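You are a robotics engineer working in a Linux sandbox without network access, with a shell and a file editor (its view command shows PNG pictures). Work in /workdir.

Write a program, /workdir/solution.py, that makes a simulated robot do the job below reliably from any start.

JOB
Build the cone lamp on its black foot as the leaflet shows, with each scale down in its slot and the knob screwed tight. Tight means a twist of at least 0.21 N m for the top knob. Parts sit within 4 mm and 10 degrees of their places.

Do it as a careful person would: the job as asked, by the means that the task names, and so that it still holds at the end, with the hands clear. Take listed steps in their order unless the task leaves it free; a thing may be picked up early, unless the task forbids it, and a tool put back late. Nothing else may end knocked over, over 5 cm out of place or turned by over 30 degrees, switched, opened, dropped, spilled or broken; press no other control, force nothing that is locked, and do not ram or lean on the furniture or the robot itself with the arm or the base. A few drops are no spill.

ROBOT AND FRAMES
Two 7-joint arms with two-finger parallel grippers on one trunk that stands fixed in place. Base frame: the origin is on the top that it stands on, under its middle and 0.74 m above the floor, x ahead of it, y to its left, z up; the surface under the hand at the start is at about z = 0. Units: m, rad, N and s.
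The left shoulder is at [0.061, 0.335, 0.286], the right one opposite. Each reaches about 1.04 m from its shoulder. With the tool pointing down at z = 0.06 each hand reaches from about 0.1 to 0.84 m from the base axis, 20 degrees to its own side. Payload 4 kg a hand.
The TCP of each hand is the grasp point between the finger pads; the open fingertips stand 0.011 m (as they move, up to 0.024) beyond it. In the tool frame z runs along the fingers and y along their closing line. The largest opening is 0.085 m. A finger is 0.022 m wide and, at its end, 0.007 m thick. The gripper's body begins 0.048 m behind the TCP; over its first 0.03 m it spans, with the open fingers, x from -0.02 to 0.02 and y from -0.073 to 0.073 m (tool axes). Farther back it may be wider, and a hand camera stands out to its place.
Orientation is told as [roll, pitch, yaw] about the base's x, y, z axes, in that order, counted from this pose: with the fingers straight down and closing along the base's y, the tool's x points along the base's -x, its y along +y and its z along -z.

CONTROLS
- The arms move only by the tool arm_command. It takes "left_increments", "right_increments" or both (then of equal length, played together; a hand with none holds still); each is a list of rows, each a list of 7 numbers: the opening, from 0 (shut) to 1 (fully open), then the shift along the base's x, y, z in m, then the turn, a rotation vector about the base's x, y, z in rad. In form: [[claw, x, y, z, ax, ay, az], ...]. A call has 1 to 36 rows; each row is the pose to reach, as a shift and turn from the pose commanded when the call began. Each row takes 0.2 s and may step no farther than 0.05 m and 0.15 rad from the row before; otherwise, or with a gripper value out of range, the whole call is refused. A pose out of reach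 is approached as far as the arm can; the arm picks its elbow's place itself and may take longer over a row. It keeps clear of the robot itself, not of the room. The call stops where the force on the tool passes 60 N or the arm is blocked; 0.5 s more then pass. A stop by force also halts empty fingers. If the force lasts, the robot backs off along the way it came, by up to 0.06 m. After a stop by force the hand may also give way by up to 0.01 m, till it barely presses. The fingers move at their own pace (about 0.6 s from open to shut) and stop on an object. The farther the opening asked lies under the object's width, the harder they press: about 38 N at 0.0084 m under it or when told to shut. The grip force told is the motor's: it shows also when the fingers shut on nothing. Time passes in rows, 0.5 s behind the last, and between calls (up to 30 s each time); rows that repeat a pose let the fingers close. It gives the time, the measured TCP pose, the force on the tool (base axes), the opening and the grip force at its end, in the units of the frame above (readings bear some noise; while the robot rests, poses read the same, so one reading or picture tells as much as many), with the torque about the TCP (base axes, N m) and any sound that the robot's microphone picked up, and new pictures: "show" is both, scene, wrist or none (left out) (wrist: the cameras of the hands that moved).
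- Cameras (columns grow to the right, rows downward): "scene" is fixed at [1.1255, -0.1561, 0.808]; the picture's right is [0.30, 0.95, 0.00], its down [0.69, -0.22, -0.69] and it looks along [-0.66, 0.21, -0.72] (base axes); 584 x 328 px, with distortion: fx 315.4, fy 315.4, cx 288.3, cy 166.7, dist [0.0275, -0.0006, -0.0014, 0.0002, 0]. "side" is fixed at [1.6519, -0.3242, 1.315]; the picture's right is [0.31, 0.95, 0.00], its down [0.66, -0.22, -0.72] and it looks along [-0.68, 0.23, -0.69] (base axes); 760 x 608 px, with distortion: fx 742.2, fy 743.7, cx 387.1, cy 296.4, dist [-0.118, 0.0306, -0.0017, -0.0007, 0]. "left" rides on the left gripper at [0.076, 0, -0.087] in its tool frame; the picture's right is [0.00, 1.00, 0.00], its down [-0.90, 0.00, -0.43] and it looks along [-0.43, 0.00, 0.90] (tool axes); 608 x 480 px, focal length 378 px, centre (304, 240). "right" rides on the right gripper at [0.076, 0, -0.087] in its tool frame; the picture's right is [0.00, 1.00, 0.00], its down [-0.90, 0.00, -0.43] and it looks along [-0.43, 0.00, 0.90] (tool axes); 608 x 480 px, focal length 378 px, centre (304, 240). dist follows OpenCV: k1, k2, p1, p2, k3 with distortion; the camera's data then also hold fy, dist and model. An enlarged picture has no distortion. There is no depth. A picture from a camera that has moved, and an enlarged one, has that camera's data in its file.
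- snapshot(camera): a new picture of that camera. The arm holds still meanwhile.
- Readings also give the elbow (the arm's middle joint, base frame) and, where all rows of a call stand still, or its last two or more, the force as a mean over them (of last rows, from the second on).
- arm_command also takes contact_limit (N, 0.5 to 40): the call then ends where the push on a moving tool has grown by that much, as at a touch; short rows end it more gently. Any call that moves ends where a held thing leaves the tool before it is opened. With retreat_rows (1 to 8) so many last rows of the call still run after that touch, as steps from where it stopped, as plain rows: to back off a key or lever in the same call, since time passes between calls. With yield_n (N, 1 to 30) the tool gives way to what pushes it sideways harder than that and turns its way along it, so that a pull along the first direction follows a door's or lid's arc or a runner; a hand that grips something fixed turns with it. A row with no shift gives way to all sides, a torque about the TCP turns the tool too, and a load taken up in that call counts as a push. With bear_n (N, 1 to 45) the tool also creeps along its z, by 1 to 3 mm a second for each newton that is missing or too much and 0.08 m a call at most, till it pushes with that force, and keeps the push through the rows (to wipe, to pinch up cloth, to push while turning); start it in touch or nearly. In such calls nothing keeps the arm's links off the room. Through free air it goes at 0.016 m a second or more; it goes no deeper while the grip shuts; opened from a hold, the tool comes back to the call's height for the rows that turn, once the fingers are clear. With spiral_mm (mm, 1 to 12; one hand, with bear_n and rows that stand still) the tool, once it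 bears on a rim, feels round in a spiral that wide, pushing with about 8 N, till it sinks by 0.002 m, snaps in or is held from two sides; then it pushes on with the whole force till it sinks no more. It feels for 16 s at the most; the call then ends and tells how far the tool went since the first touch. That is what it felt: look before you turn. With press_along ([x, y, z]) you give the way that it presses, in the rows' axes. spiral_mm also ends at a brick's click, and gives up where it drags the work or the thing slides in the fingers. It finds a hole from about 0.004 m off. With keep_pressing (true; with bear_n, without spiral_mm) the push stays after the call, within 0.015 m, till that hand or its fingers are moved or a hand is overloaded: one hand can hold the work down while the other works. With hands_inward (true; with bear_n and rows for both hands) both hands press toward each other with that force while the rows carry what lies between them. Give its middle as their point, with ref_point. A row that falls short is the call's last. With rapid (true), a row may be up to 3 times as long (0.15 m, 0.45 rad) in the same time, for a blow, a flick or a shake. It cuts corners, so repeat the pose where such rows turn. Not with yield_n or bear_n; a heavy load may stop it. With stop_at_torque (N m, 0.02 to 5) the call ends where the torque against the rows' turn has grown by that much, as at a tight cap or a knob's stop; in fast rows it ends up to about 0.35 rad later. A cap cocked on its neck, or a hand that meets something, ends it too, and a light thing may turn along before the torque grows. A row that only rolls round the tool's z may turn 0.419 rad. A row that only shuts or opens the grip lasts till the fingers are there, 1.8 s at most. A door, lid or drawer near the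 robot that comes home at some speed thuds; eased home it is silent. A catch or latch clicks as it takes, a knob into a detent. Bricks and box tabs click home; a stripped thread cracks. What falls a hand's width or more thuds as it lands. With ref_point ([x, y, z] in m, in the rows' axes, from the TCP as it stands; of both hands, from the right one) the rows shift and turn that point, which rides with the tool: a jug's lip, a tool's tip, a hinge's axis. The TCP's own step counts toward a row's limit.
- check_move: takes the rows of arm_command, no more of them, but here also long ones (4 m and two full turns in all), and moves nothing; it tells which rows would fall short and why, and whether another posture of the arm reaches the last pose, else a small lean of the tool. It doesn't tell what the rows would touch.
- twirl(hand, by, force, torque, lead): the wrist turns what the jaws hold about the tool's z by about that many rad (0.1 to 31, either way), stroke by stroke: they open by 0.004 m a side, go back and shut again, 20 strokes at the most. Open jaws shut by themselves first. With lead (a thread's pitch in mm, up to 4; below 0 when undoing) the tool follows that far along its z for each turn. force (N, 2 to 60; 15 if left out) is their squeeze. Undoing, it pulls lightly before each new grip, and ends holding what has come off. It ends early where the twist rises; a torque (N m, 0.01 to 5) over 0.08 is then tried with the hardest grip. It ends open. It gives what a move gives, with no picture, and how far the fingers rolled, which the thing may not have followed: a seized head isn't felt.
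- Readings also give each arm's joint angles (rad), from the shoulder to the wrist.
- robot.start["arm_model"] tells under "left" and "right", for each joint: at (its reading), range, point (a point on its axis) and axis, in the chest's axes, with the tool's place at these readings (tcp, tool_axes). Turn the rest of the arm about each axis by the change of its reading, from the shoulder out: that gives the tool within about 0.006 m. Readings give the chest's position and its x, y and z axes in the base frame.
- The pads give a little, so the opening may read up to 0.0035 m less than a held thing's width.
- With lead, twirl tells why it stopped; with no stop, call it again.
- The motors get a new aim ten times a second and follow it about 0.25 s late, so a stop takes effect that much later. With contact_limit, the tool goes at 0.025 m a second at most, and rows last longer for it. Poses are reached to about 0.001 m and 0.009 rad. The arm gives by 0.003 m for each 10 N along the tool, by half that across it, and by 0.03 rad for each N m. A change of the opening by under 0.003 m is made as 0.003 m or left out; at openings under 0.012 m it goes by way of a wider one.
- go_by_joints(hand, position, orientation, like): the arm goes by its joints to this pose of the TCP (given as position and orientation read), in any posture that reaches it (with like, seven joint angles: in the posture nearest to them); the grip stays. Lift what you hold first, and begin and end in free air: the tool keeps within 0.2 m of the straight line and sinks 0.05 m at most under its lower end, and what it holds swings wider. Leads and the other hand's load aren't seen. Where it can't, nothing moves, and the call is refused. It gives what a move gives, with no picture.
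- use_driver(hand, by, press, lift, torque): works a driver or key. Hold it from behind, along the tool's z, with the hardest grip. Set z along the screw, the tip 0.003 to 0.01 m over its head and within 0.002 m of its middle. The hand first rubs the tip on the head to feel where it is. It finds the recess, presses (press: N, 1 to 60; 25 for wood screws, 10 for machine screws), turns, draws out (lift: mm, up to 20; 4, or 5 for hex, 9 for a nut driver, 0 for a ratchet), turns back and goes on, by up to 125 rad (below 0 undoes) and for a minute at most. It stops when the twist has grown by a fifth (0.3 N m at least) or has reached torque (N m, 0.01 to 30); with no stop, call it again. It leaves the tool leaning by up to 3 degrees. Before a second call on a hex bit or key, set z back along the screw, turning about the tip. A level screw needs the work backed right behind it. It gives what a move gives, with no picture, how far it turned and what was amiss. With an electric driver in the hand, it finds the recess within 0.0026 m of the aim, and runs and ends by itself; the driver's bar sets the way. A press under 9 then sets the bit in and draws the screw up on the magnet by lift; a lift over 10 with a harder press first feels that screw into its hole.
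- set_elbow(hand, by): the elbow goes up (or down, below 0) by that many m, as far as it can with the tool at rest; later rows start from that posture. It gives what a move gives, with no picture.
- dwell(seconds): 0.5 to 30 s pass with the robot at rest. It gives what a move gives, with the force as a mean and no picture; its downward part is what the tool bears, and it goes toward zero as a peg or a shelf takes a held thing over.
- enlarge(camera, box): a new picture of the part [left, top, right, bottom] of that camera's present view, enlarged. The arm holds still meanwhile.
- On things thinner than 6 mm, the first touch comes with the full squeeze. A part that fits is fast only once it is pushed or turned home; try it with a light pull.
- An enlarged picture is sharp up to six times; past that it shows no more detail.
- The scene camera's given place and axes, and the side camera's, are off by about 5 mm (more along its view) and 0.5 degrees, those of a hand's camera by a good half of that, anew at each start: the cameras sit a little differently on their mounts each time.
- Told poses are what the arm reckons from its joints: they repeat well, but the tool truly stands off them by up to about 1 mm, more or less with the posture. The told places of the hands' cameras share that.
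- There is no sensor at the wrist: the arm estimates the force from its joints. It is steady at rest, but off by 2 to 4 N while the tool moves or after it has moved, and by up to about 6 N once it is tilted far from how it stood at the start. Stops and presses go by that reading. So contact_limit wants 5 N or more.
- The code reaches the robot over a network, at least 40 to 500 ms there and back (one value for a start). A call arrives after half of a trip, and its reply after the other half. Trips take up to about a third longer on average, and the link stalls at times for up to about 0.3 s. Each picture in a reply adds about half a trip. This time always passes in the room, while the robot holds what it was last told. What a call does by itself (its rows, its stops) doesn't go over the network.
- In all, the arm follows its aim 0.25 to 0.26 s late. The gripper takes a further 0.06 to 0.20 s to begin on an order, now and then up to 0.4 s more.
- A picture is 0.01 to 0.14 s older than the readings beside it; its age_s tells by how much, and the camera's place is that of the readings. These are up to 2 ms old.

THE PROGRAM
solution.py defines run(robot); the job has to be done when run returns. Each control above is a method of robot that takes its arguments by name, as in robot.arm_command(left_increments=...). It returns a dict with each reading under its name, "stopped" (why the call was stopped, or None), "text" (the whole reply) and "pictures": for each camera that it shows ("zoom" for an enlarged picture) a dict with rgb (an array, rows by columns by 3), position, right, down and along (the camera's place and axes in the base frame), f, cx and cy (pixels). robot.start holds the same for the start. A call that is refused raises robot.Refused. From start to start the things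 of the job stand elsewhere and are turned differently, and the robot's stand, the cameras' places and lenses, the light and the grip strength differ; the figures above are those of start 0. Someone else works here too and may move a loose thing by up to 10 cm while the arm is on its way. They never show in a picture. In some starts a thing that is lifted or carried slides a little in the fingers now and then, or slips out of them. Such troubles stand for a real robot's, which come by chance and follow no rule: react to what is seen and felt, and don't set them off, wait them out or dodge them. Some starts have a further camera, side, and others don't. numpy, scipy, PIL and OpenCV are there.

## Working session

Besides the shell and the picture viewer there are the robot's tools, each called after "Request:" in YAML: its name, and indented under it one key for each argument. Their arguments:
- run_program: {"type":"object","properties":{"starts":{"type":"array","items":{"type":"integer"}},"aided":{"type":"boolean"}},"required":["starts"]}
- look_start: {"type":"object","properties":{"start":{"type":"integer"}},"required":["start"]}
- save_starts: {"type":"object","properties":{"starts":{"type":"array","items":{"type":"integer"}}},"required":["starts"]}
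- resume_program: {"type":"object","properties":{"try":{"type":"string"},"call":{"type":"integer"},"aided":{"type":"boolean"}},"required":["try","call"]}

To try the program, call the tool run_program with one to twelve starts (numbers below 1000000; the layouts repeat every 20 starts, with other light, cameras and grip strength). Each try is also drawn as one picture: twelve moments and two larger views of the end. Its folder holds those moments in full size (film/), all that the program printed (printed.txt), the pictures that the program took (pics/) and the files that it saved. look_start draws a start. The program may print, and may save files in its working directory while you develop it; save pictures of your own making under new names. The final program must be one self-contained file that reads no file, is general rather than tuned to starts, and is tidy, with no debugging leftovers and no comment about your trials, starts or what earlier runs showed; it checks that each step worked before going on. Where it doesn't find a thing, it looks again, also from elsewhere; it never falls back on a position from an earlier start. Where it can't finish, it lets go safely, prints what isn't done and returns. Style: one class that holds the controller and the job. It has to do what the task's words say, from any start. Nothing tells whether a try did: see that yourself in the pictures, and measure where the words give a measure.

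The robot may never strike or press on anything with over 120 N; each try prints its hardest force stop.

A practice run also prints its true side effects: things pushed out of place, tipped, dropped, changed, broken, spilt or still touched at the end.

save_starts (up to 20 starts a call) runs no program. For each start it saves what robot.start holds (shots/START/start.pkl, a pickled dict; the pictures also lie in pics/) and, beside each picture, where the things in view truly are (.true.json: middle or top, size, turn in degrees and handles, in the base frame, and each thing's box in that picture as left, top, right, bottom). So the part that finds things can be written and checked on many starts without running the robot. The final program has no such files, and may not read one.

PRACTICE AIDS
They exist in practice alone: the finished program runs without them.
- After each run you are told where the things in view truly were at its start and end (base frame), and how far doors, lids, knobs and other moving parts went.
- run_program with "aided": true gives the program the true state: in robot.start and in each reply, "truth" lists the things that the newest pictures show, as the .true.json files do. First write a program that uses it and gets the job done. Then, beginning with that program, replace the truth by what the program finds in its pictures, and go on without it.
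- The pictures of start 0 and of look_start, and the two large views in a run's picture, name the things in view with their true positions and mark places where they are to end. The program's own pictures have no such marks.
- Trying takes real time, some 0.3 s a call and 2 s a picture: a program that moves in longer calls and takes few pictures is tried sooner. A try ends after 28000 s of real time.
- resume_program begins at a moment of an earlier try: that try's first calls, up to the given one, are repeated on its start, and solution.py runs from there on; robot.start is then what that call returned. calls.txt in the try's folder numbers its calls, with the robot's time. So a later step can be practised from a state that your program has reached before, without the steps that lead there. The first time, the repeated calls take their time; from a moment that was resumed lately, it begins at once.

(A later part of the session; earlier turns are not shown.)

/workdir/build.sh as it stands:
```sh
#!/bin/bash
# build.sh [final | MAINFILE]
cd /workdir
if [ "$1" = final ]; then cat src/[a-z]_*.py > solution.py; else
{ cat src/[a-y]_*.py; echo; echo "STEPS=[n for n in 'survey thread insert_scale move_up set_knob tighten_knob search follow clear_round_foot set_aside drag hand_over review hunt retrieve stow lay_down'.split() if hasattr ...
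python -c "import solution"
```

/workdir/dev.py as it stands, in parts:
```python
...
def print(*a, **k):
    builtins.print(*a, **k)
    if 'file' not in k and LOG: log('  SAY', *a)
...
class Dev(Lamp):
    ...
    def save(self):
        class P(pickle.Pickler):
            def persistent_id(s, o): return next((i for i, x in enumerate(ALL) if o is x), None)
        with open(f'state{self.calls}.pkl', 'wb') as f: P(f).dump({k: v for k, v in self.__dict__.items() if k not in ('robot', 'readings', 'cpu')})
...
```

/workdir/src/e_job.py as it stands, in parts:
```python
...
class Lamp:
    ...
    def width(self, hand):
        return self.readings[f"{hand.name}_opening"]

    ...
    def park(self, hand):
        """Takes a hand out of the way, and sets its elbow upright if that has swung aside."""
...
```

```bash
cd /workdir
tail -45 runs/038_start112/calls.txt | cut -c1-260
```

```text
553 1019.3 s arm_command
554 1021.6 s arm_command
555 1022.0 s enlarge
556 1022.5 s enlarge
557 1025.7 s arm_command
558 1026.7 s arm_command
559 1029.3 s arm_command
560 1030.3 s arm_command
561 1031.9 s arm_command
562 1033.5 s arm_command
563 1035.0 s arm_command
564 1036.0 s arm_command
565 1040.0 s arm_command
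566 1041.1 s arm_command
567 1044.2 s arm_command
568 1044.5 s enlarge
569 1046.1 s arm_command
570 1109.8 s twirl
571 1113.0 s arm_command
572 1114.1 s arm_command
573 1116.9 s arm_command
574 1119.7 s arm_command
575 1120.0 s enlarge
576 1121.6 s arm_command
577 1191.3 s twirl
578 1194.7 s arm_command
579 1195.8 s arm_command
580 1200.0 s arm_command
581 1201.2 s arm_command
582 1202.3 s arm_command
583 1203.3 s arm_command
584 1204.4 s arm_command
585 1205.5 s arm_command
586 1206.6 s arm_command
587 1207.6 s arm_command
588 1208.7 s arm_command
589 1209.7 s arm_command
590 1210.8 s arm_command
591 1212.0 s arm_command
592 1213.2 s arm_command
593 1214.2 s arm_command
594 1215.2 s arm_command
595 1216.2 s arm_command
596 1217.3 s arm_command
597 1218.3 s arm_command
```

View /workdir/runs/038_start112/film.png

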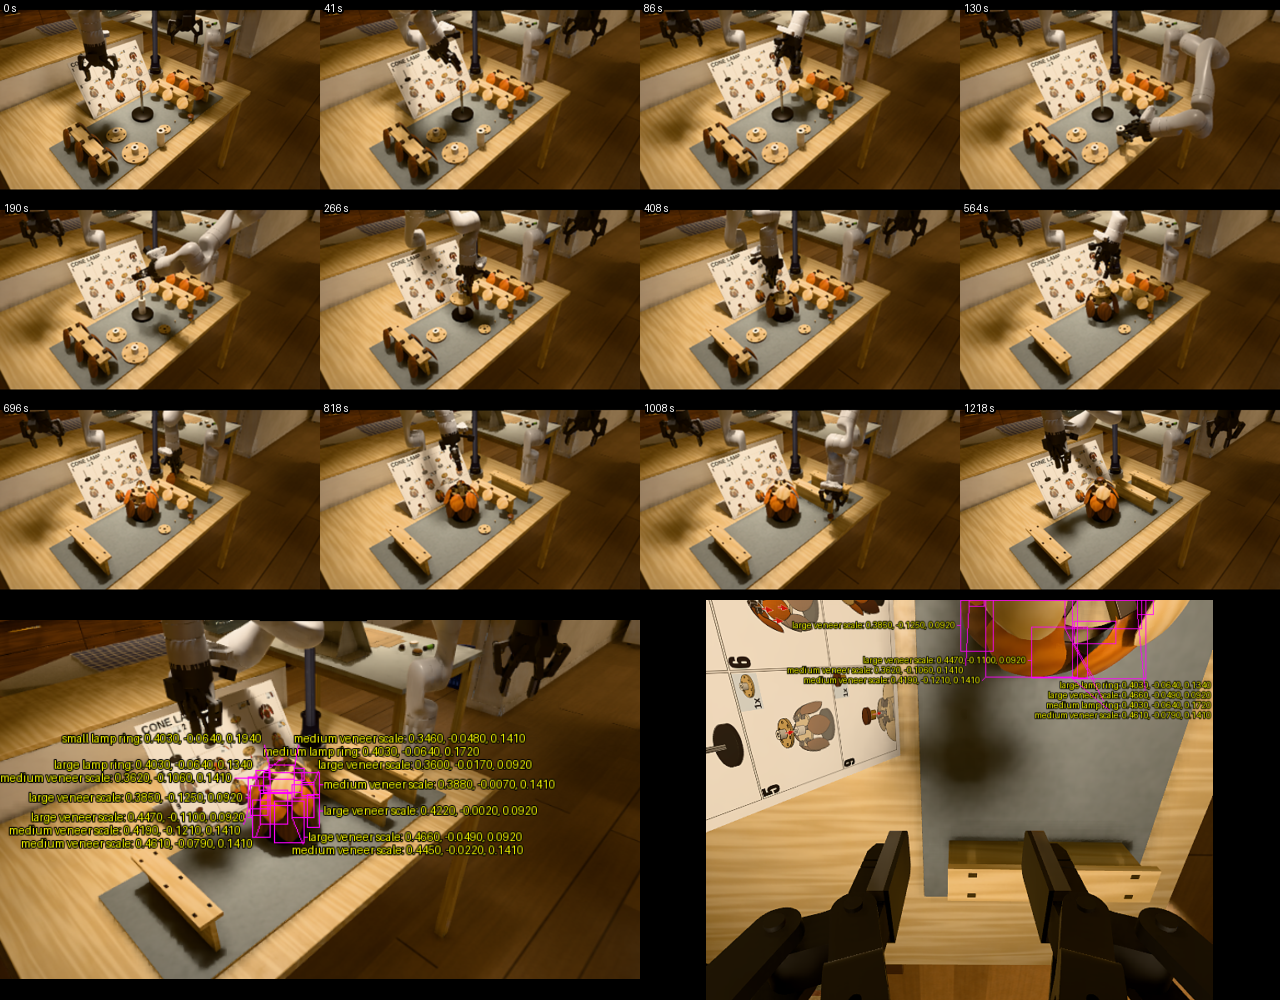

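```bash
cd /workdir && cat src/d_arm.py && cat > x7.py <<'EOF'
def MAIN(d):
    builtins.print(d.robot.start['text'])
    h=d.hands[1]; h.opening=d.width(h)
    for k in range(2):
        try: d.park(h)
        except RuntimeError as e: builtins.print('ERR',e); builtins.print(d.readings['text'])
EOF
./build.sh x7.py
```

```text
# ---------------------------------------------------------------- the arm, with its elbow up

UPPER_ARM, FOREARM, WRIST = 0.421, 0.3143, 0.3095
ARM_BALLS = np.tile([0, 0, 0, 0.05, 0.04], (5, 1))
ELBOW_UP = [0, 0.2, 0, 1.4, 0, 1.6, 0.4]


def forearm_axes(wrist):
    """The forearm's frame for a wrist given from the shoulder as (azimuth, distance, height)."""
    azimuth, out, up = np.moveaxis(wrist, -1, 0)
    span = np.hypot(out, up)
    bend = np.arccos(np.clip((span ** 2 + FOREARM ** 2 - UPPER_ARM ** 2) / (2 * span * FOREARM), -1, 1))
    return pose(rz=azimuth) @ pose(ry=np.pi / 2 - np.arctan2(up, out) + bend) @ pose(rz=np.pi)


def posture(shoulder, T):
    """For tool poses: the wrist's azimuth, distance and height, and its three joints' angles."""
    x, y, z = np.moveaxis(T[..., :3, 3] - WRIST * T[..., :3, 2] - shoulder, -1, 0)
    wrist = np.stack([np.arctan2(y, x), np.hypot(x, y), z], -1)
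    R = np.swapaxes(forearm_axes(wrist), -1, -2)[..., :3, :3] @ T[..., :3, :3]
    joints = [np.arctan2(-R[..., 1, 2], -R[..., 0, 2]), lean(R), np.arctan2(-R[..., 2, 1], R[..., 2, 0])]
    return np.concatenate([wrist, np.stack(joints, -1)], -1)


def tool_pose(shoulder, six):
    azimuth, out, up, swing, bend, roll = np.moveaxis(six, -1, 0)
    return (pose(*shoulder) @ pose(out * np.cos(azimuth), out * np.sin(azimuth), up) @ forearm_axes(six[..., :3])
            @ pose(rz=swing) @ pose(ry=-bend) @ pose(rz=roll) @ pose(z=WRIST))


def arm_points(shoulder, T):
    """For tool poses: five points along the upper arm and the forearm."""
    wrist = T[..., :3, 3] - WRIST * T[..., :3, 2]
    elbow = wrist - FOREARM * forearm_axes(posture(shoulder, T)[..., :3])[..., :3, 2]
    stops = (shoulder, 0.6), (shoulder, 0.4), (shoulder, 0.2), (wrist, 0), (wrist, 0.4)
    return np.stack([elbow + part * (end - elbow) for end, part in stops], -2)


def strain(shoulder, T):
    """A cost that grows as poses near the arm's limits, and is infinite beyond them."""
    azimuth, out, up, swing, bend, roll = np.moveaxis(posture(shoulder, T), -1, 0)
    span, across = np.hypot(out, up), -np.sign(shoulder[1]) * azimuth
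    spare = np.array([(0.722 - span) / 0.03, (span - 0.255) / 0.03, (out - 0.13) / 0.05, (1.97 - bend) / 0.3,
                      (bend - 0.2) / 0.3, (2.0 - np.abs(swing)) / 1.0, (3.13 - np.abs(roll)) / 0.7,
                      (1.25 - across) / 0.4, (across + 0.8) / 0.3])
    return np.where((spare < 0).any(0), np.inf, (np.maximum(1 - spare, 0) ** 2).sum(0))


def between(A, B, part):
    """The pose, or the poses, that part of the straight way from A to B."""
    shift, spin = (np.multiply.outer(v, part) for v in (B[:3, 3] - A[:3, 3], twist(inv(A) @ B)[3:]))
    return pose(*shift) @ A @ pose(0, 0, 0, *spin)


def line(A, B, step=0.04, turn=0.12):
    """Poses along the straight way from A to B, without A."""
    change = twist(inv(A) @ B)
    count = int(max(norm(change[:3]) / step, norm(change[3:]) / turn)) + 1
    return between(A, B, np.arange(1, count + 1) / count)


def sweep(shoulder, A, B):
    """Poses from A to B along which the wrist's joints turn evenly and the TCP doesn't sag."""
    parts = np.linspace(0, 1, 200)[:, None]
    six = (1 - parts) * posture(shoulder, A) + parts * posture(shoulder, B)
    for _ in range(3):
        six[:, 2] += np.maximum(np.linspace(A[2, 3], B[2, 3], len(six)) - tool_pose(shoulder, six)[:, 2, 3], 0)
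    poses = tool_pose(shoulder, six)
    steps = twist(inv(poses[:-1]) @ poses[1:])
    rows = np.cumsum(np.maximum(length(steps[:, :3]) / 0.04, length(steps[:, 3:]) / 0.12))
    return poses[np.searchsorted(rows, np.linspace(0, rows[-1], int(rows[-1]) + 2)[1:] - 1e-9) + 1]
```

Request:
resume_program:
  try: "038_start112"
  call: 578

```text
start 112: the program ran to its end; ended at 1203 s after 5 calls; force stops 0; side effects: none; picture: runs/039_start112/film.png
truly, at the start (base frame, m): light sleeve middle [0.599, 0.026, 0.052], turned -148.0 degrees; large lamp ring middle [0.65, -0.081, 0.029], turned 117.0 degrees; large veneer scale middle [0.708, -0.17, 0.069], turned 135.0 degrees; large veneer scale middle [0.637, -0.241, 0.069], turned 135.0 degrees; large veneer scale middle [0.567, -0.312, 0.069], turned 135.0 degrees; large veneer scale middle [0.756, -0.218, 0.069], turned -45.0 degrees; large veneer scale middle [0.685, -0.289, 0.069], turned -45.0 degrees; large veneer scale middle [0.614, -0.36, 0.069], turned -45.0 degrees; medium lamp ring middle [0.547, -0.176, 0.027], turned -60.0 degrees; medium veneer scale middle [0.244, 0.293, 0.078], turned 135.0 degrees; medium veneer scale middle [0.174, 0.222, 0.078], turned 135.0 degrees; medium veneer scale middle [0.103, 0.151, 0.078], turned 135.0 degrees; medium veneer scale middle [0.3, 0.238, 0.078], turned -45.0 degrees; medium veneer scale middle [0.229, 0.167, 0.078], turned -45.0 degrees; medium veneer scale middle [0.158, 0.096, 0.078], turned -45.0 degrees; small lamp ring middle [0.513, 0.046, 0.014], turned 135.0 degrees
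truly, at the end (base frame, m): light sleeve middle [0.403, -0.064, 0.072], turned -180.0 degrees; large lamp ring middle [0.403, -0.064, 0.134], turned -167.0 degrees; large veneer scale middle [0.341, -0.078, 0.092], turned -167.0 degrees; large veneer scale middle [0.447, -0.11, 0.092], turned -47.0 degrees; large veneer scale middle [0.422, -0.002, 0.092], turned 74.0 degrees; large veneer scale middle [0.466, -0.049, 0.092], turned 13.0 degrees; large veneer scale middle [0.36, -0.017, 0.092], turned 133.0 degrees; large veneer scale middle [0.385, -0.125, 0.092], turned -106.0 degrees; medium lamp ring middle [0.403, -0.064, 0.172], turned -45.0 degrees; medium veneer scale middle [0.445, -0.022, 0.141], turned 45.0 degrees; medium veneer scale middle [0.346, -0.048, 0.141], turned 165.0 degrees; medium veneer scale middle [0.362, -0.106, 0.141], turned -135.0 degrees; medium veneer scale middle [0.419, -0.121, 0.141], turned -75.0 degrees; medium veneer scale middle [0.388, -0.007, 0.141], turned 105.0 degrees; medium veneer scale middle [0.461, -0.079, 0.141], turned -15.0 degrees; small lamp ring middle [0.403, -0.064, 0.194], turned 13.0 degrees
.14, -0.061, 1.408, 0.009, 1.595, 0.414]
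left_elbow: [0.1139, 0.3521, 0.703]
right_position: [0.4026, -0.0637, 0.2745]
right_orientation: [0.009, -0.005, 0.609]
right_force: [-1.4, 0.1, -3.1]
right_wrist_torque: [-0.02, -0.37, -0.16]
right_opening: 0.0472
right_finger_force: 0.1
right_joint angles: [1.492, 0.635, 1.433, 1.6, -0.642, 1.466, -2.546]
right_elbow: [0.091, -0.0771, 0.6211]
right joints allow a turn about the tool's z of: [0.873, -6.283]
chest position: [-0.0, 0.0, 0.2859]
chest axes: [[1.0, 0.0, 0.0], [0.0, 1.0, 0.0], [0.0, 0.0, 1.0]]
ERR the right hand was stopped on its way
t: 1201.2
left_position: [0.4204, 0.4198, 0.4003]
left_orientation: [0.0, -0.002, 2.965]
left_force: [-1.2, 0.1, 0.7]
left_wrist_torque: [0.13, -0.24, 0.08]
left_opening: 0.042
left_finger_force: 0.1
left_joint angles: [-0.298, 0.14, -0.061, 1.408, 0.009, 1.595, 0.414]
left_elbow: [0.1139, 0.3521, 0.703]
right_position: [0.4461, -0.1963, 0.3186]
right_orientation: [-0.004, 0.004, -0.668]
right_force: [-0.3, 1.8, -0.6]
right_wrist_torque: [-0.32, -0.03, 0.0]
right_opening: 0.0472
right_finger_force: 0.1
right_joint angles: [1.112, 1.049, 2.114, 1.564, -0.979, 2.042, -3.063]
right_elbow: [0.237, -0.0069, 0.4909]
right hand out of reach, approached as far as the arm can: row 1 (row 1: joint 6, 7 at its end (1 is at the shoulder); short by 0.005 m and 0.052 rad)
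right joints allow a turn about the tool's z of: [0.0, -6.283]
chest position: [-0.0, 0.0, 0.2859]
chest axes: [[1.0, 0.0, 0.0], [0.0, 1.0, 0.0], [0.0, 0.0, 1.0]]
ERR the right hand was stopped on its way
t: 1203.3
left_position: [0.4204, 0.4198, 0.4003]
left_orientation: [0.0, -0.002, 2.965]
left_force: [-1.3, 0.2, 0.6]
left_wrist_torque: [0.12, -0.26, 0.07]
left_opening: 0.042
left_finger_force: 0.1
left_joint angles: [-0.298, 0.14, -0.061, 1.408, 0.009, 1.595, 0.414]
left_elbow: [0.1139, 0.3521, 0.703]
right_position: [0.4448, -0.1994, 0.3185]
right_orientation: [-0.002, 0.004, -0.677]
right_force: [-0.4, 2.3, -0.6]
right_wrist_torque: [-0.34, -0.08, -0.04]
right_opening: 0.0472
right_finger_force: 0.1
right_joint angles: [1.108, 1.047, 2.115, 1.569, -0.974, 2.04, -3.063]
right_elbow: [0.237, -0.008, 0.491]
right hand out of reach, approached as far as the arm can: row 1 (row 1: joint 6, 7 at its end (1 is at the shoulder); short by 0.011 m and 0.105 rad)
right joints allow a turn about the tool's z of: [0.0, -6.283]
chest position: [-0.0, 0.0, 0.2859]
chest axes: [[1.0, 0.0, 0.0], [0.0, 1.0, 0.0], [0.0, 0.0, 1.0]]
```

View /workdir/runs/038_start119/film.png

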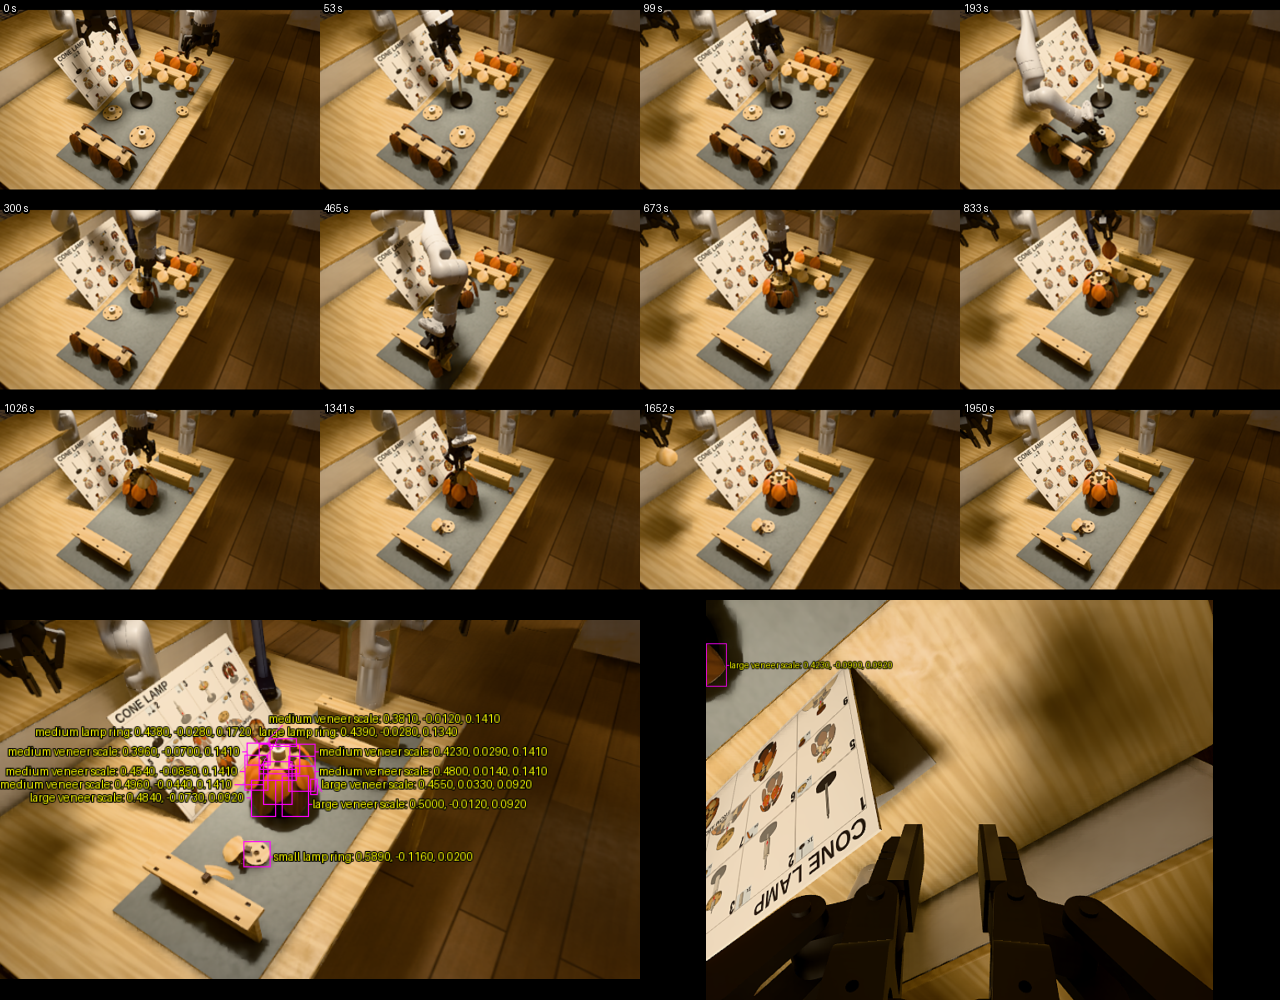

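```bash
cd /workdir && ls runs/038_start119/pics | grep png | tr '\n' ' ' | tail -c 1800; echo; grep -n -E 'snapshot' runs/038_start119/calls.txt | head -20; cat src/c_vision.py
```

```text
zoom.png 1017_zoom.png 1026_zoom.png 1032_left.png 1037_zoom.png 1042_left.png 1047_zoom.png 1052_left.png 1058_zoom.png 110_zoom.png 113_zoom.png 123_zoom.png 124_zoom.png 136_zoom.png 140_zoom.png 150_zoom.png 161_zoom.png 166_zoom.png 176_zoom.png 187_zoom.png 192_zoom.png 200_zoom.png 211_zoom.png 215_zoom.png 224_zoom.png 235_zoom.png 244_zoom.png 254_zoom.png 265_zoom.png 271_zoom.png 279_zoom.png 289_zoom.png 300_zoom.png 311_zoom.png 314_zoom.png 315_zoom.png 319_zoom.png 328_zoom.png 329_zoom.png 341_zoom.png 346_zoom.png 354_zoom.png 365_zoom.png 370_zoom.png 382_zoom.png 393_zoom.png 397_zoom.png 405_zoom.png 416_zoom.png 419_zoom.png 428_zoom.png 440_zoom.png 443_zoom.png 454_zoom.png 464_zoom.png 468_zoom.png 479_zoom.png 489_zoom.png 492_zoom.png 493_zoom.png 497_zoom.png 507_zoom.png 508_zoom.png 518_zoom.png 521_zoom.png 529_zoom.png 540_zoom.png 543_zoom.png 551_zoom.png 562_zoom.png 568_zoom.png 578_zoom.png 588_zoom.png 592_zoom.png 593_zoom.png 599_left.png 606_right.png 609_right.png 614_left.png 620_zoom.png 629_zoom.png 639_zoom.png 649_zoom.png 654_left.png 659_zoom.png 664_left.png 669_zoom.png 674_left.png 681_zoom.png 691_zoom.png 700_zoom.png 705_left.png 710_zoom.png 716_left.png 721_zoom.png 726_left.png 732_zoom.png 742_zoom.png 752_zoom.png 757_left.png 762_zoom.png 767_left.png 772_zoom.png 777_left.png 783_zoom.png 791_zoom.png 801_zoom.png 810_zoom.png 815_left.png 820_zoom.png 825_left.png 831_zoom.png 836_left.png 842_zoom.png 852_zoom.png 861_zoom.png 866_left.png 872_zoom.png 877_left.png 882_zoom.png 887_left.png 893_zoom.png 903_zoom.png 912_zoom.png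 919_left.png 924_zoom.png 929_left.png 934_zoom.png 939_left.png 945_zoom.png 954_zoom.png 965_zoom.png 974_zoom.png 979_left.png 984_zoom.png 989_left.png 994_zoom.png 999_left.png 
9:9 20.1 s snapshot
12:12 24.6 s snapshot
18:18 37.3 s snapshot
37:37 73.1 s snapshot
58:58 113.3 s snapshot
542:542 1045.0 s snapshot
549:549 1060.2 s snapshot
552:552 1065.2 s snapshot
557:557 1074.5 s snapshot
595:595 1154.4 s snapshot
605:605 1175.5 s snapshot
615:615 1196.4 s snapshot
645:645 1253.1 s snapshot
655:655 1273.8 s snapshot
665:665 1294.6 s snapshot
695:695 1351.5 s snapshot
705:705 1372.3 s snapshot
715:715 1393.2 s snapshot
752:752 1460.1 s snapshot
762:762 1480.8 s snapshot


# ---------------------------------------------------------------- pictures

NO_FIT = Record(T=pose(), share=0.0, count=0)


def faces_of(things):
    return [carry(thing.T, thing.shape.faces) for thing in things]


def project(view, points):
    seen = (points - view.T[:3, 3]) @ view.T[:3, :3]
    return seen[..., :2] / np.maximum(seen[..., 2:], 1e-3) * view.f + view.centre


def onto(view, pixels, height):
    """Where the rays of pixels meet a level plane."""
    rays = np.c_[(pixels - view.centre) / view.f, np.ones(len(pixels))] @ view.T[:3, :3].T
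    return view.T[:3, 3] + rays * (height - view.T[2, 3]) / rays[:, 2:]


def inside(view, pixels):
    return ((pixels > 3) & (pixels < np.array(view.rgb.shape[1::-1]) - 4)).all(-1)


def covered(view, points, faces):
    """Which points lie behind one of the triangles."""
    eye = view.T[:3, 3]
    if not len(points):
        return np.zeros(0, bool)
    pixels, corners = project(view, points), project(view, faces)
    corners = faces[((corners.max(1) > pixels.min(0)) & (corners.min(1) < pixels.max(0))).all(1)] - eye
    planes = np.cross(corners[:, [1, 2, 0]], corners[:, [2, 0, 1]])
    volume = (planes[:, 0] * corners[:, 0]).sum(1)
    planes = (planes / np.where(np.abs(volume) < 1e-14, np.inf, volume)[:, None, None]).astype(np.float32)
    rays = (points - eye - 1.5 * MM * unit(points - eye)).astype(np.float32)
    a, b, c = (rays @ planes[:, k].T for k in range(3))
    return ((a > 0) & (b > 0) & (c > 0) & (a + b + c > 1)).any(1)


def visible(view, shape, T, others=()):
    """The edge samples of a shape that show in a view."""
    edges = shape.edges
    sight = carry(inv(T), view.T[None, :3, 3]) - edges[:, :3]
    edges = edges[(edges[:, 6:9] * sight).sum(1) * (edges[:, 9:12] * sight).sum(1) <= 0]
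    edges = evenly(edges[inside(view, project(view, carry(T, edges[:, :3])))], 400)
    faces = np.concatenate([carry(T, shape.faces), view.fingers, *others])
    return edges[~covered(view, carry(T, edges[:, :3]), faces)]


def traced(view, edges, T):
    """The pixels of edge samples and their normals in the picture."""
    local = (inv(view.T) @ T).astype(np.float32)
    seen = carry(local, edges[:, :3].astype(np.float32))
    tangent = edges[:, 3:6].astype(np.float32) @ np.swapaxes(local[..., :3, :3], -1, -2)
    flat = seen[..., :2] / np.maximum(seen[..., 2:], 1e-3)
    along = unit(tangent[..., :2] - flat * tangent[..., 2:])
    return flat * np.float32(view.f) + view.centre.astype(np.float32), along[..., ::-1] * np.float32([-1, 1])


def contrast(change, tone):
    return length(change) * (tone * (change[..., 0] + change[..., 1]) >= 0)


def resolution(view, T):
    """Pixels to the metre at a pose."""
    return view.f / max((T[:3, 3] - view.T[:3, 3]) @ view.T[:3, 2], 0.02)


def support(view, edges, poses, slack):
    """For many poses, how well the picture has edges within some pixels of the samples."""
    shrink = 2 ** max(0, round(np.log2(max(slack, 1e-3)) * 2) / 2)
    if shrink not in view.slopes:
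        small = cv2.resize(view.root, None, fx=1 / shrink, fy=1 / shrink, interpolation=cv2.INTER_AREA)
        small = cv2.GaussianBlur(small, (0, 0), 0.6)
        view.slopes[shrink] = [cv2.Sobel(small, cv2.CV_32F, k, 1 - k) / 4 for k in (1, 0)]
    scores = []
    for chunk in np.array_split(poses, len(poses) // 2000 + 1):
        pixels, normal = traced(view, edges, chunk)
        spots = ((pixels + 0.5) / shrink - 0.5).astype(np.float32)
        gx, gy = (cv2.remap(slope, spots, None, cv2.INTER_LINEAR) for slope in view.slopes[shrink])
        nx, ny = normal[..., :1].astype(np.float32), normal[..., 1:].astype(np.float32)
        gain = contrast(gx * nx + gy * ny, edges[:, 12]) - length(gx * ny - gy * nx)
        scores.append((gain / (np.abs(gain) + 1.0)).mean(1))
    return np.concatenate(scores)


def probe(view, edges, T, reach):
    """Looks across each edge sample for the picture's edge: its pixel, normal and strength."""
    pixels, normal = traced(view, edges, T)
    steps = np.arange(-int(reach) - 4, int(reach) + 5)
    lines = pixels[:, None] + steps[:, None] * normal[:, None]
    aside = normal[:, None, ::-1] * [1, -1]
    before, at, after = (cv2.remap(view.root, (lines + k * aside).astype(np.float32), None, cv2.INTER_LINEAR,
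                                   borderMode=cv2.BORDER_REPLICATE) for k in (-1.5, 0, 1.5))
    profile = (before + at + after) / 3
    strength = contrast(profile[:, 2:] - profile[:, :-2], edges[:, 12:])
    askew = length(after - before)[:, 2:-2]
    peaks = (strength[:, 1:-1] >= strength[:, 2:]) & (strength[:, 1:-1] >= strength[:, :-2])
    clean = np.maximum(strength[:, 1:-1] - 0.8 * askew, 0) * peaks
    likely = np.sqrt(clean) * np.exp(-0.5 * (steps[2:-2] / (0.6 * reach + 0.5)) ** 2)
    best, rows = likely.argmax(1), np.arange(len(edges))
    a, b, c = (strength[rows, best + k] for k in range(3))
    offset = steps[best + 2] + np.clip(0.5 * (a - c) / np.minimum(a - 2 * b + c, -1e-6), -0.5, 0.5)
    return pixels + offset[:, None] * normal, normal, clean[rows, best]


def misfit(view, edges, T, found):
    return ((project(view, carry(T, edges[:, :3])) - found[0]) * found[1]).sum(-1)


def plausible(shape, T, views, others):
    """Whether a loose shape is above the table, and a view shows a fair part of it about as red as it should be."""
    if not hasattr(shape, "redness"):
        return True
    samples, faces, redness = carry(T, evenly(shape.cloud, 150)), [carry(T, shape.faces), *others], []
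    for view in views:
        points = samples[inside(view, project(view, samples))]
        points = points[~covered(view, points, np.concatenate([view.fingers, *faces]))]
        columns, rows = np.round(project(view, points)).astype(int).T
        redness.append(2 * np.log(view.root[rows, columns, 0] / view.root[rows, columns, 1]))
    low, high = shape.redness
    return (samples[:, 2].min() > -6 * MM and max(map(len, redness)) > 18
            and low < np.percentile(np.concatenate(redness), 65) < high)


def refine(shape, T, views, give, slack, others=()):
    """Fits a pose to the edges in the views.

    give tells how far each of the pose's own six coordinates may plausibly change. The result
    holds the pose, the number of edge samples that should show and the share of them that do.
    """
    steps = pose(*(1e-5 * np.vstack([np.zeros(6), np.eye(6)])).T)
    prior, change, start = np.diag(np.asarray(give, float) ** -2), np.zeros(6), T
    for k, part in enumerate((1, 0.7, 0.45, 0.25, 0, 0)):
        if k % 2 == 0:
            shown = [(view, edges) for view in views for edges in [visible(view, shape, T, others)] if len(edges) > 7]
        if not shown:
            return Record(T=start, share=0.0, count=0)
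        reaches = [max(2, part * slack * resolution(view, T)) for view, _ in shown]
        found = [probe(view, edges, T, reach) for (view, edges), reach in zip(shown, reaches)]
        width = np.concatenate([np.full(len(f[2]), reach / 4) for f, reach in zip(found, reaches)])
        strength = np.concatenate([f[2] for f in found])
        for _ in range(4):
            trial = start @ pose(*change) @ steps
            errors = np.hstack([misfit(view, edges, trial, f) for (view, edges), f in zip(shown, found)])
            slope = (errors[1:] - errors[0]) / 1e-5
            weight = strength ** 2 / (strength ** 2 + 0.5) / (width ** 2 + errors[0] ** 2) / 4
            change -= np.linalg.solve((slope * weight) @ slope.T + prior, (slope * weight) @ errors[0] + prior @ change)
        T = start @ pose(*change)
    hits = np.exp(-0.5 * errors[0] ** 2) * np.clip(strength / 0.5 - 0.4, 0, 1)
    return Record(T=T, share=hits.mean(), count=len(hits))


def spots(view, width, height, hue, count, others):
    """The places, at a height, of the most marked spots of a hue and about that width."""
    sigma = width * view.f / max(view.T[2, 3] - height, 0.05) / 2.8
    shrink = max(1.0, sigma / 4)
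    shade = np.log(view.root) @ np.float32(hue)
    shade = cv2.resize(shade, None, fx=1 / shrink, fy=1 / shrink, interpolation=cv2.INTER_AREA)
    inner, outer = (cv2.GaussianBlur(shade, (0, 0), k * sigma / shrink) for k in (0.8, 1.3))
    mark = inner - outer
    rows, columns = np.nonzero((mark == cv2.dilate(mark, np.ones((7, 7)))) & (mark > 0.005))
    pixels = (np.c_[columns, rows][np.argsort(-mark[rows, columns])] + 0.5) * shrink - 0.5
    places = onto(view, pixels[:5 * count], height)
    return places[~covered(view, places, np.concatenate([view.fingers, *others]))][:count]


def best_poses(shape, T, guesses, view, slack, count, others=(), edges=None):
    """The few guesses, unlike each other, that the picture supports best."""
    edges = visible(view, shape, T, others) if edges is None else edges
    if len(edges) < 8 or not len(guesses):
        return [T]
    for samples, keep in ((31, 1500), (150, 100)):
        if len(guesses) > keep or keep == 100:
            scores = support(view, evenly(edges, samples), guesses, slack * resolution(view, T))
            guesses = guesses[np.argsort(-scores)[:keep]]
    chosen = []
    while len(guesses) and len(chosen) < count:
        chosen.append(guesses[0])
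        gaps = cKDTree(carry(guesses[0], edges[:, :3])).query(carry(guesses, evenly(edges, 20)[:, :3]))[0]
        guesses = guesses[gaps.mean(1) > slack + MM]
    return chosen


def merit(fit):
    return fit.share * fit.count / (fit.count + 25)


def weight(fit):
    """The merit of a fit to several views, in which much of the shape should show."""
    return fit.share * fit.count / (fit.count + 150)


def locate(shape, T, views, guesses, give, slack, others=()):
    """The best fit among guesses round a pose."""
    starts = best_poses(shape, T, guesses, views[-1], slack, 3, others)
    return max((refine(shape, start, views, give, 2 * slack, others) for start in starts), key=merit)


def detect(shape, views, level, give, others=()):
    """Searches whole pictures for a shape that rests at a level, and gives the best fit."""
    fits = []
    for rest, mark, width, hue in shape.rests:
        mark = carry(rest, np.array([mark]) * MM)[0]
        lying, upright = pose(*-mark) @ rest, abs(rest[2, 2]) > 0.99
        step = min(7.5 * DEG, 3.5 * MM / norm(carry(lying, shape.edges[:, :3])[:, :2], axis=1).mean())
        fold, stray = shape.fold if upright else 1, (1.5 + width / 7) * MM
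        turns = np.arange(0, 2 * np.pi / fold, step) if fold else np.zeros(1)
        shifts = spread(x=(stray, 2.5 * MM) if upright else (shape.height / 3, shape.height / 17), y=(stray, 2.5 * MM))
        above = Record(T=pose(z=0.45, rx=np.pi), f=300, centre=300, rgb=np.zeros((600, 600)), fingers=NO_FACES)
        edges = visible(above, shape, lying)
        for view in views:
            places = spots(view, width * MM, level + mark[2], hue, 40 if upright else 12, others)
            guesses = pose(*places.T)[:, None, None] @ pose(rz=turns)[:, None] @ shifts @ lying
            middle = pose(*onto(view, view.centre[None], level + mark[2])[0])
            for T in best_poses(shape, middle, guesses.reshape(-1, 4, 4), view, 2.5 * MM, 3, edges=edges):
                fits.append(refine(shape, T, [view], give, 5 * MM, others))
    likely = (fit for fit in sorted(fits, key=merit, reverse=True) if plausible(shape, fit.T, views, others))
    fits = [refine(shape, fit.T, views, give, 4 * MM, others) for fit in itertools.islice(likely, 5)]
    fits = [fit for fit in fits if plausible(shape, fit.T, views, others)]
    return max(fits, key=merit, default=NO_FIT)


def unexplained(view, known):
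    """The depth of the known things in a view, and for eight directions the way to an edge that is not theirs."""
    slopes = np.array([cv2.Sobel(view.root, cv2.CV_32F, k, 1 - k) for k in (1, 0)])
    gx, gy = np.take_along_axis(slopes, (slopes ** 2).sum(0).argmax(-1)[None, ..., None], -1)[..., 0]
    faint = 70 + 150 * np.median(np.hypot(gx, gy))
    edges = cv2.Canny(np.int16(gx * 100), np.int16(gy * 100), faint, 2 * faint, L2gradient=True)
    depth, screens = np.full(edges.shape, 9, np.float32), faces_of(known)
    for thing in known:
        for pixel in project(view, carry(thing.T, visible(view, thing.shape, thing.T, screens)[:, :3])):
            cv2.circle(edges, np.int32(pixel + 0.5), 3, 0, -1)
        points = carry(thing.T, thing.shape.cloud)
        np.minimum.at(depth, cells_of(view, project(view, points)), (points - view.T[:3, 3]) @ view.T[:3, 2])
    depth = np.pad(cv2.erode(depth, np.ones((5, 5)))[1:-1, 1:-1], 1)
    for corners in project(view, view.fingers):
        cv2.fillConvexPoly(depth, np.int32(corners), 0)
    askew = np.cos(2 * np.arctan2(gy, gx) - np.arange(8)[:, None, None] * np.pi / 4) < 0.8
    return depth, np.array([cv2.distanceTransform(np.uint8(blank), cv2.DIST_L2, 3) for blank in askew | (edges == 0)])


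def cells_of(view, pixels):
    return tuple(np.int32(np.clip(pixels[..., 1 - k] + 0.5, 0, view.rgb.shape[k] - 1)) for k in (0, 1))


def nearness(view, depth, distances, edges, poses, slack):
    """For many poses, how much nearer than by chance the samples in sight lie to such edges."""
    near, scores = np.exp(-0.5 * (distances / slack) ** 2), []
    near -= cv2.GaussianBlur(near.mean(0), (0, 0), 3 * slack + 6)
    for chunk in np.array_split(poses, len(poses) // 2000 + 1):
        pixels, normal = traced(view, edges, chunk)
        direction = np.int32(np.arctan2(normal[..., 1], normal[..., 0]) * (8 / np.pi) + 8.5) % 8
        axis, cells = (inv(view.T) @ chunk)[:, 2], cells_of(view, pixels)
        in_sight = axis[:, :3] @ edges[:, :3].T + axis[:, 3:] < depth[cells] + (5 + slack) * MM
        scores.append((near[(direction, *cells)] * in_sight).mean(1))
    return np.concatenate(scores)


def tumbled(shape, views, perches, reach, known, chance):
    """Searches for a shape that may lie any way: on the mat within reach of the first perch, or caught on one."""
    middle, flips = pose(*shape.cloud.mean(0)), pose(0, 0, 0, *np.pi * np.linalg.eigh(np.cov(shape.cloud.T))[1])
    centred, maps = moved(inv(middle), shape), [(view, *unexplained(view, known)) for view in views]
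    edges = evenly(thinned(centred.edges[~centred.edges[:, 6:12].any(1)], 10 * MM), 36)
    lying = any_way(chance, 250000)
    lying[:, :2, 3] = chance.normal(perches[0][:2, 3], reach, (len(lying), 2))
    lying[:, 2, 3] = MAT_TOP - (lying[:, 2, :3] @ thinned(centred.cloud, 15 * MM).T).min(1)
    caught = [T @ pose(*chance.normal(0, (0.008, 0.008, 0.004, 0.2, 0.5, 0.3), (30000, 6)).T) @ middle for T in perches]
    fits, screens = [], faces_of(known)
    for poses in (lying, np.concatenate(caught)):
        for slack, keep in ((8, 1500), (6, 1200), (5, 800), (4, 600), (3, 400), (2, 300), (1.5, 12)):
            poses = poses[np.argsort(-sum(nearness(*seen, edges, poses, slack) for seen in maps))]
            kinds = np.round(np.c_[poses[:, :3, 3] / 0.015, 1.5 * poses[:, :3, 0], 1.5 * poses[:, :3, 2]])
            best = poses[np.sort(np.unique(kinds, axis=0, return_index=True)[1])[:keep]]
            jolts = chance.normal(0, np.repeat([0.5 * MM, 0.016], 3) * slack, (30, len(best), 6))
            poses = np.concatenate([best, *(best @ flips[:, None]), *(best @ pose(*np.moveaxis(jolts, -1, 0)))])
        fits += [refine(shape, T @ inv(middle), views, np.repeat([5 * MM, 0.1], 3), 3 * MM, screens) for T in best]
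    taken = cKDTree(np.concatenate([carry(thing.T, thing.shape.cloud) for thing in known]))
    fits = [fit for fit in fits if np.median(taken.query(carry(fit.T, shape.cloud))[0]) > 4 * MM]
    return max(fits, key=weight, default=NO_FIT)
```

```bash
cd /workdir && cat > pics.py <<'EOF'
import sys,glob,numpy as np,cv2
from PIL import Image
d=glob.glob(f'/workdir/runs/{sys.argv[1]}*')[0]; c=int(sys.argv[2]); ns=sys.argv[3:]
w,h=1500//c,1200//c
W=Image.new('RGB',(w*c,h*((len(ns)+c-1)//c)))
for i,n in enumerate(ns):
    f=sorted(glob.glob(f'{d}/pics/{int(n):03d}_*.png'))[0]
    a=(255*(np.array(Image.open(f).convert('RGB'))/255.)**0.7).astype(np.uint8); im=Image.fromarray(a); im.thumbnail((w,h)); a=np.array(im)
    cv2.putText(a,n,(3,14),0,.5,(0,255,255),1,cv2.LINE_AA); W.paste(Image.fromarray(a),(i%c*w,i//c*h))
W.save('/workdir/v/a.png')
EOF
python pics.py 038_start119 5 497 507 508 518 521 529 540 543 551 562 568 578 588 592 593 599 606 609 614 620; ls runs/038_start119/film
```

```text
00_0s.png
01_53s.png
02_99s.png
03_193s.png
04_300s.png
05_465s.png
06_673s.png
07_833s.png
08_1026s.png
09_1341s.png
10_1652s.png
11_1950s.png
```

View /workdir/v/a.png

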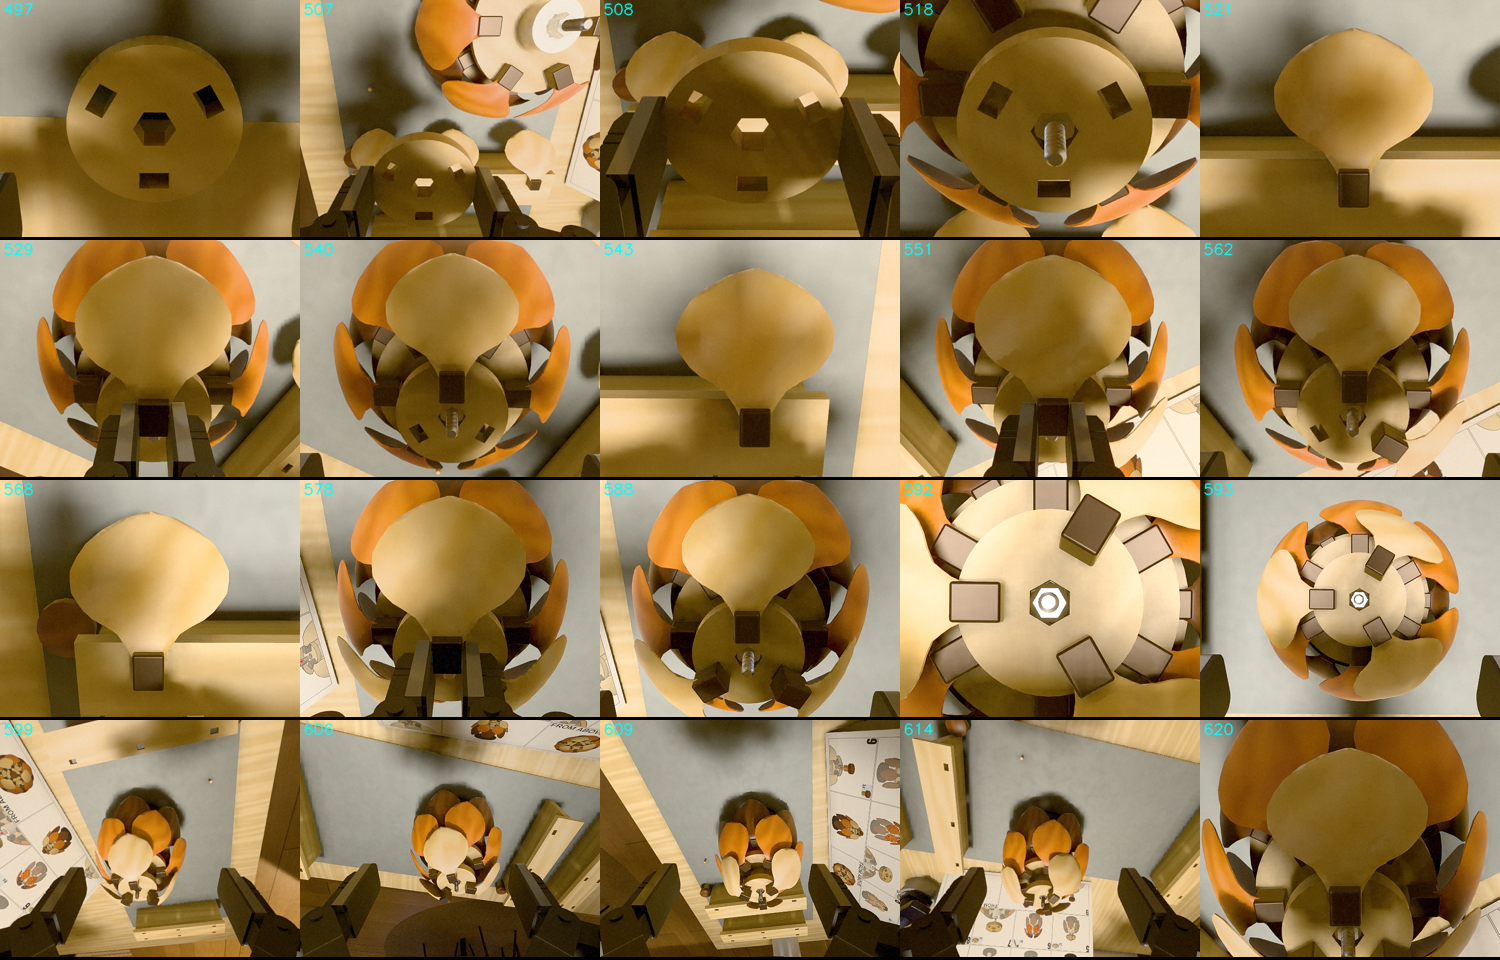

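```bash
cd /workdir && python pics.py 038_start119 3 562 578 588 592 620 629 && sed -n 505,575p runs/038_start119/calls.txt | tr '\n' ';' | sed 's/arm_command/a/g'
```

```text
505 974.6 s a;506 975.0 s enlarge;507 976.4 s a;508 980.1 s a;509 981.3 s a;510 984.6 s a;511 987.9 s a;512 988.5 s enlarge;513 989.9 s a;514 993.2 s a;515 994.7 s a;516 996.5 s a;517 998.0 s a;518 1000.1 s a;519 1003.8 s a;520 1007.3 s a;521 1010.8 s a;522 1011.2 s enlarge;523 1012.7 s a;524 1013.8 s a;525 1016.1 s a;526 1017.8 s a;527 1019.0 s a;528 1020.5 s a;529 1022.2 s a;530 1023.8 s a;531 1025.5 s a;532 1025.9 s enlarge;533 1027.3 s a;534 1031.2 s a;535 1031.6 s enlarge;536 1032.3 s enlarge;537 1033.7 s a;538 1037.0 s a;539 1038.2 s a;540 1041.5 s a;541 1044.6 s a;542 1045.0 s snapshot;543 1046.4 s a;544 1049.5 s a;545 1052.4 s a;546 1053.6 s a;547 1056.7 s a;548 1059.8 s a;549 1060.2 s snapshot;550 1061.6 s a;551 1064.7 s a;552 1065.2 s snapshot;553 1066.5 s a;554 1069.6 s a;555 1070.8 s a;556 1074.1 s a;557 1074.5 s snapshot;558 1084.5 s a;559 1087.9 s a;560 1089.0 s a;561 1092.5 s a;562 1092.9 s enlarge;563 1094.3 s a;564 1097.6 s a;565 1099.3 s a;566 1101.0 s a;567 1102.6 s a;568 1104.0 s a;569 1107.5 s a;570 1111.0 s a;571 1111.4 s enlarge;572 1112.8 s a;573 1114.0 s a;574 1116.3 s a;575 1118.0 s a;
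```

View /workdir/v/a.png

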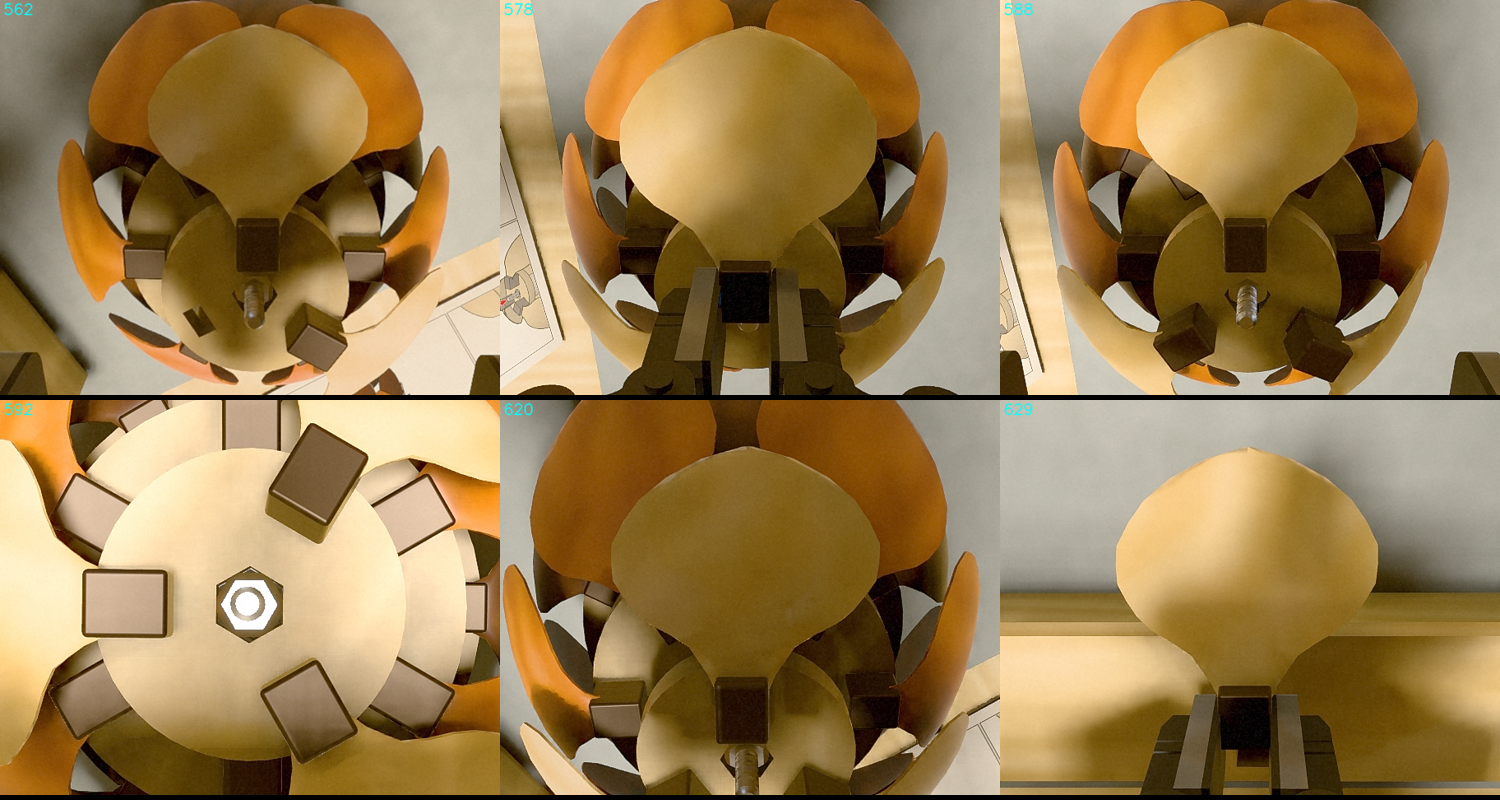

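```bash
cd /workdir && python pics.py 038_start119 4 639 649 654 659 664 681 691 700; cat runs/038_start119/pics/578_zoom.json; ./build.sh
```

```text
{"position": [0.3776, 0.0363, 0.3329], "right": [0.7146, 0.6996, -0.007], "down": [0.6346, -0.6439, 0.4273], "along": [0.2944, -0.3098, -0.9041], "f": 639.4, "cx": 318.4, "cy": 277.2, "age_s": 0.018}
```

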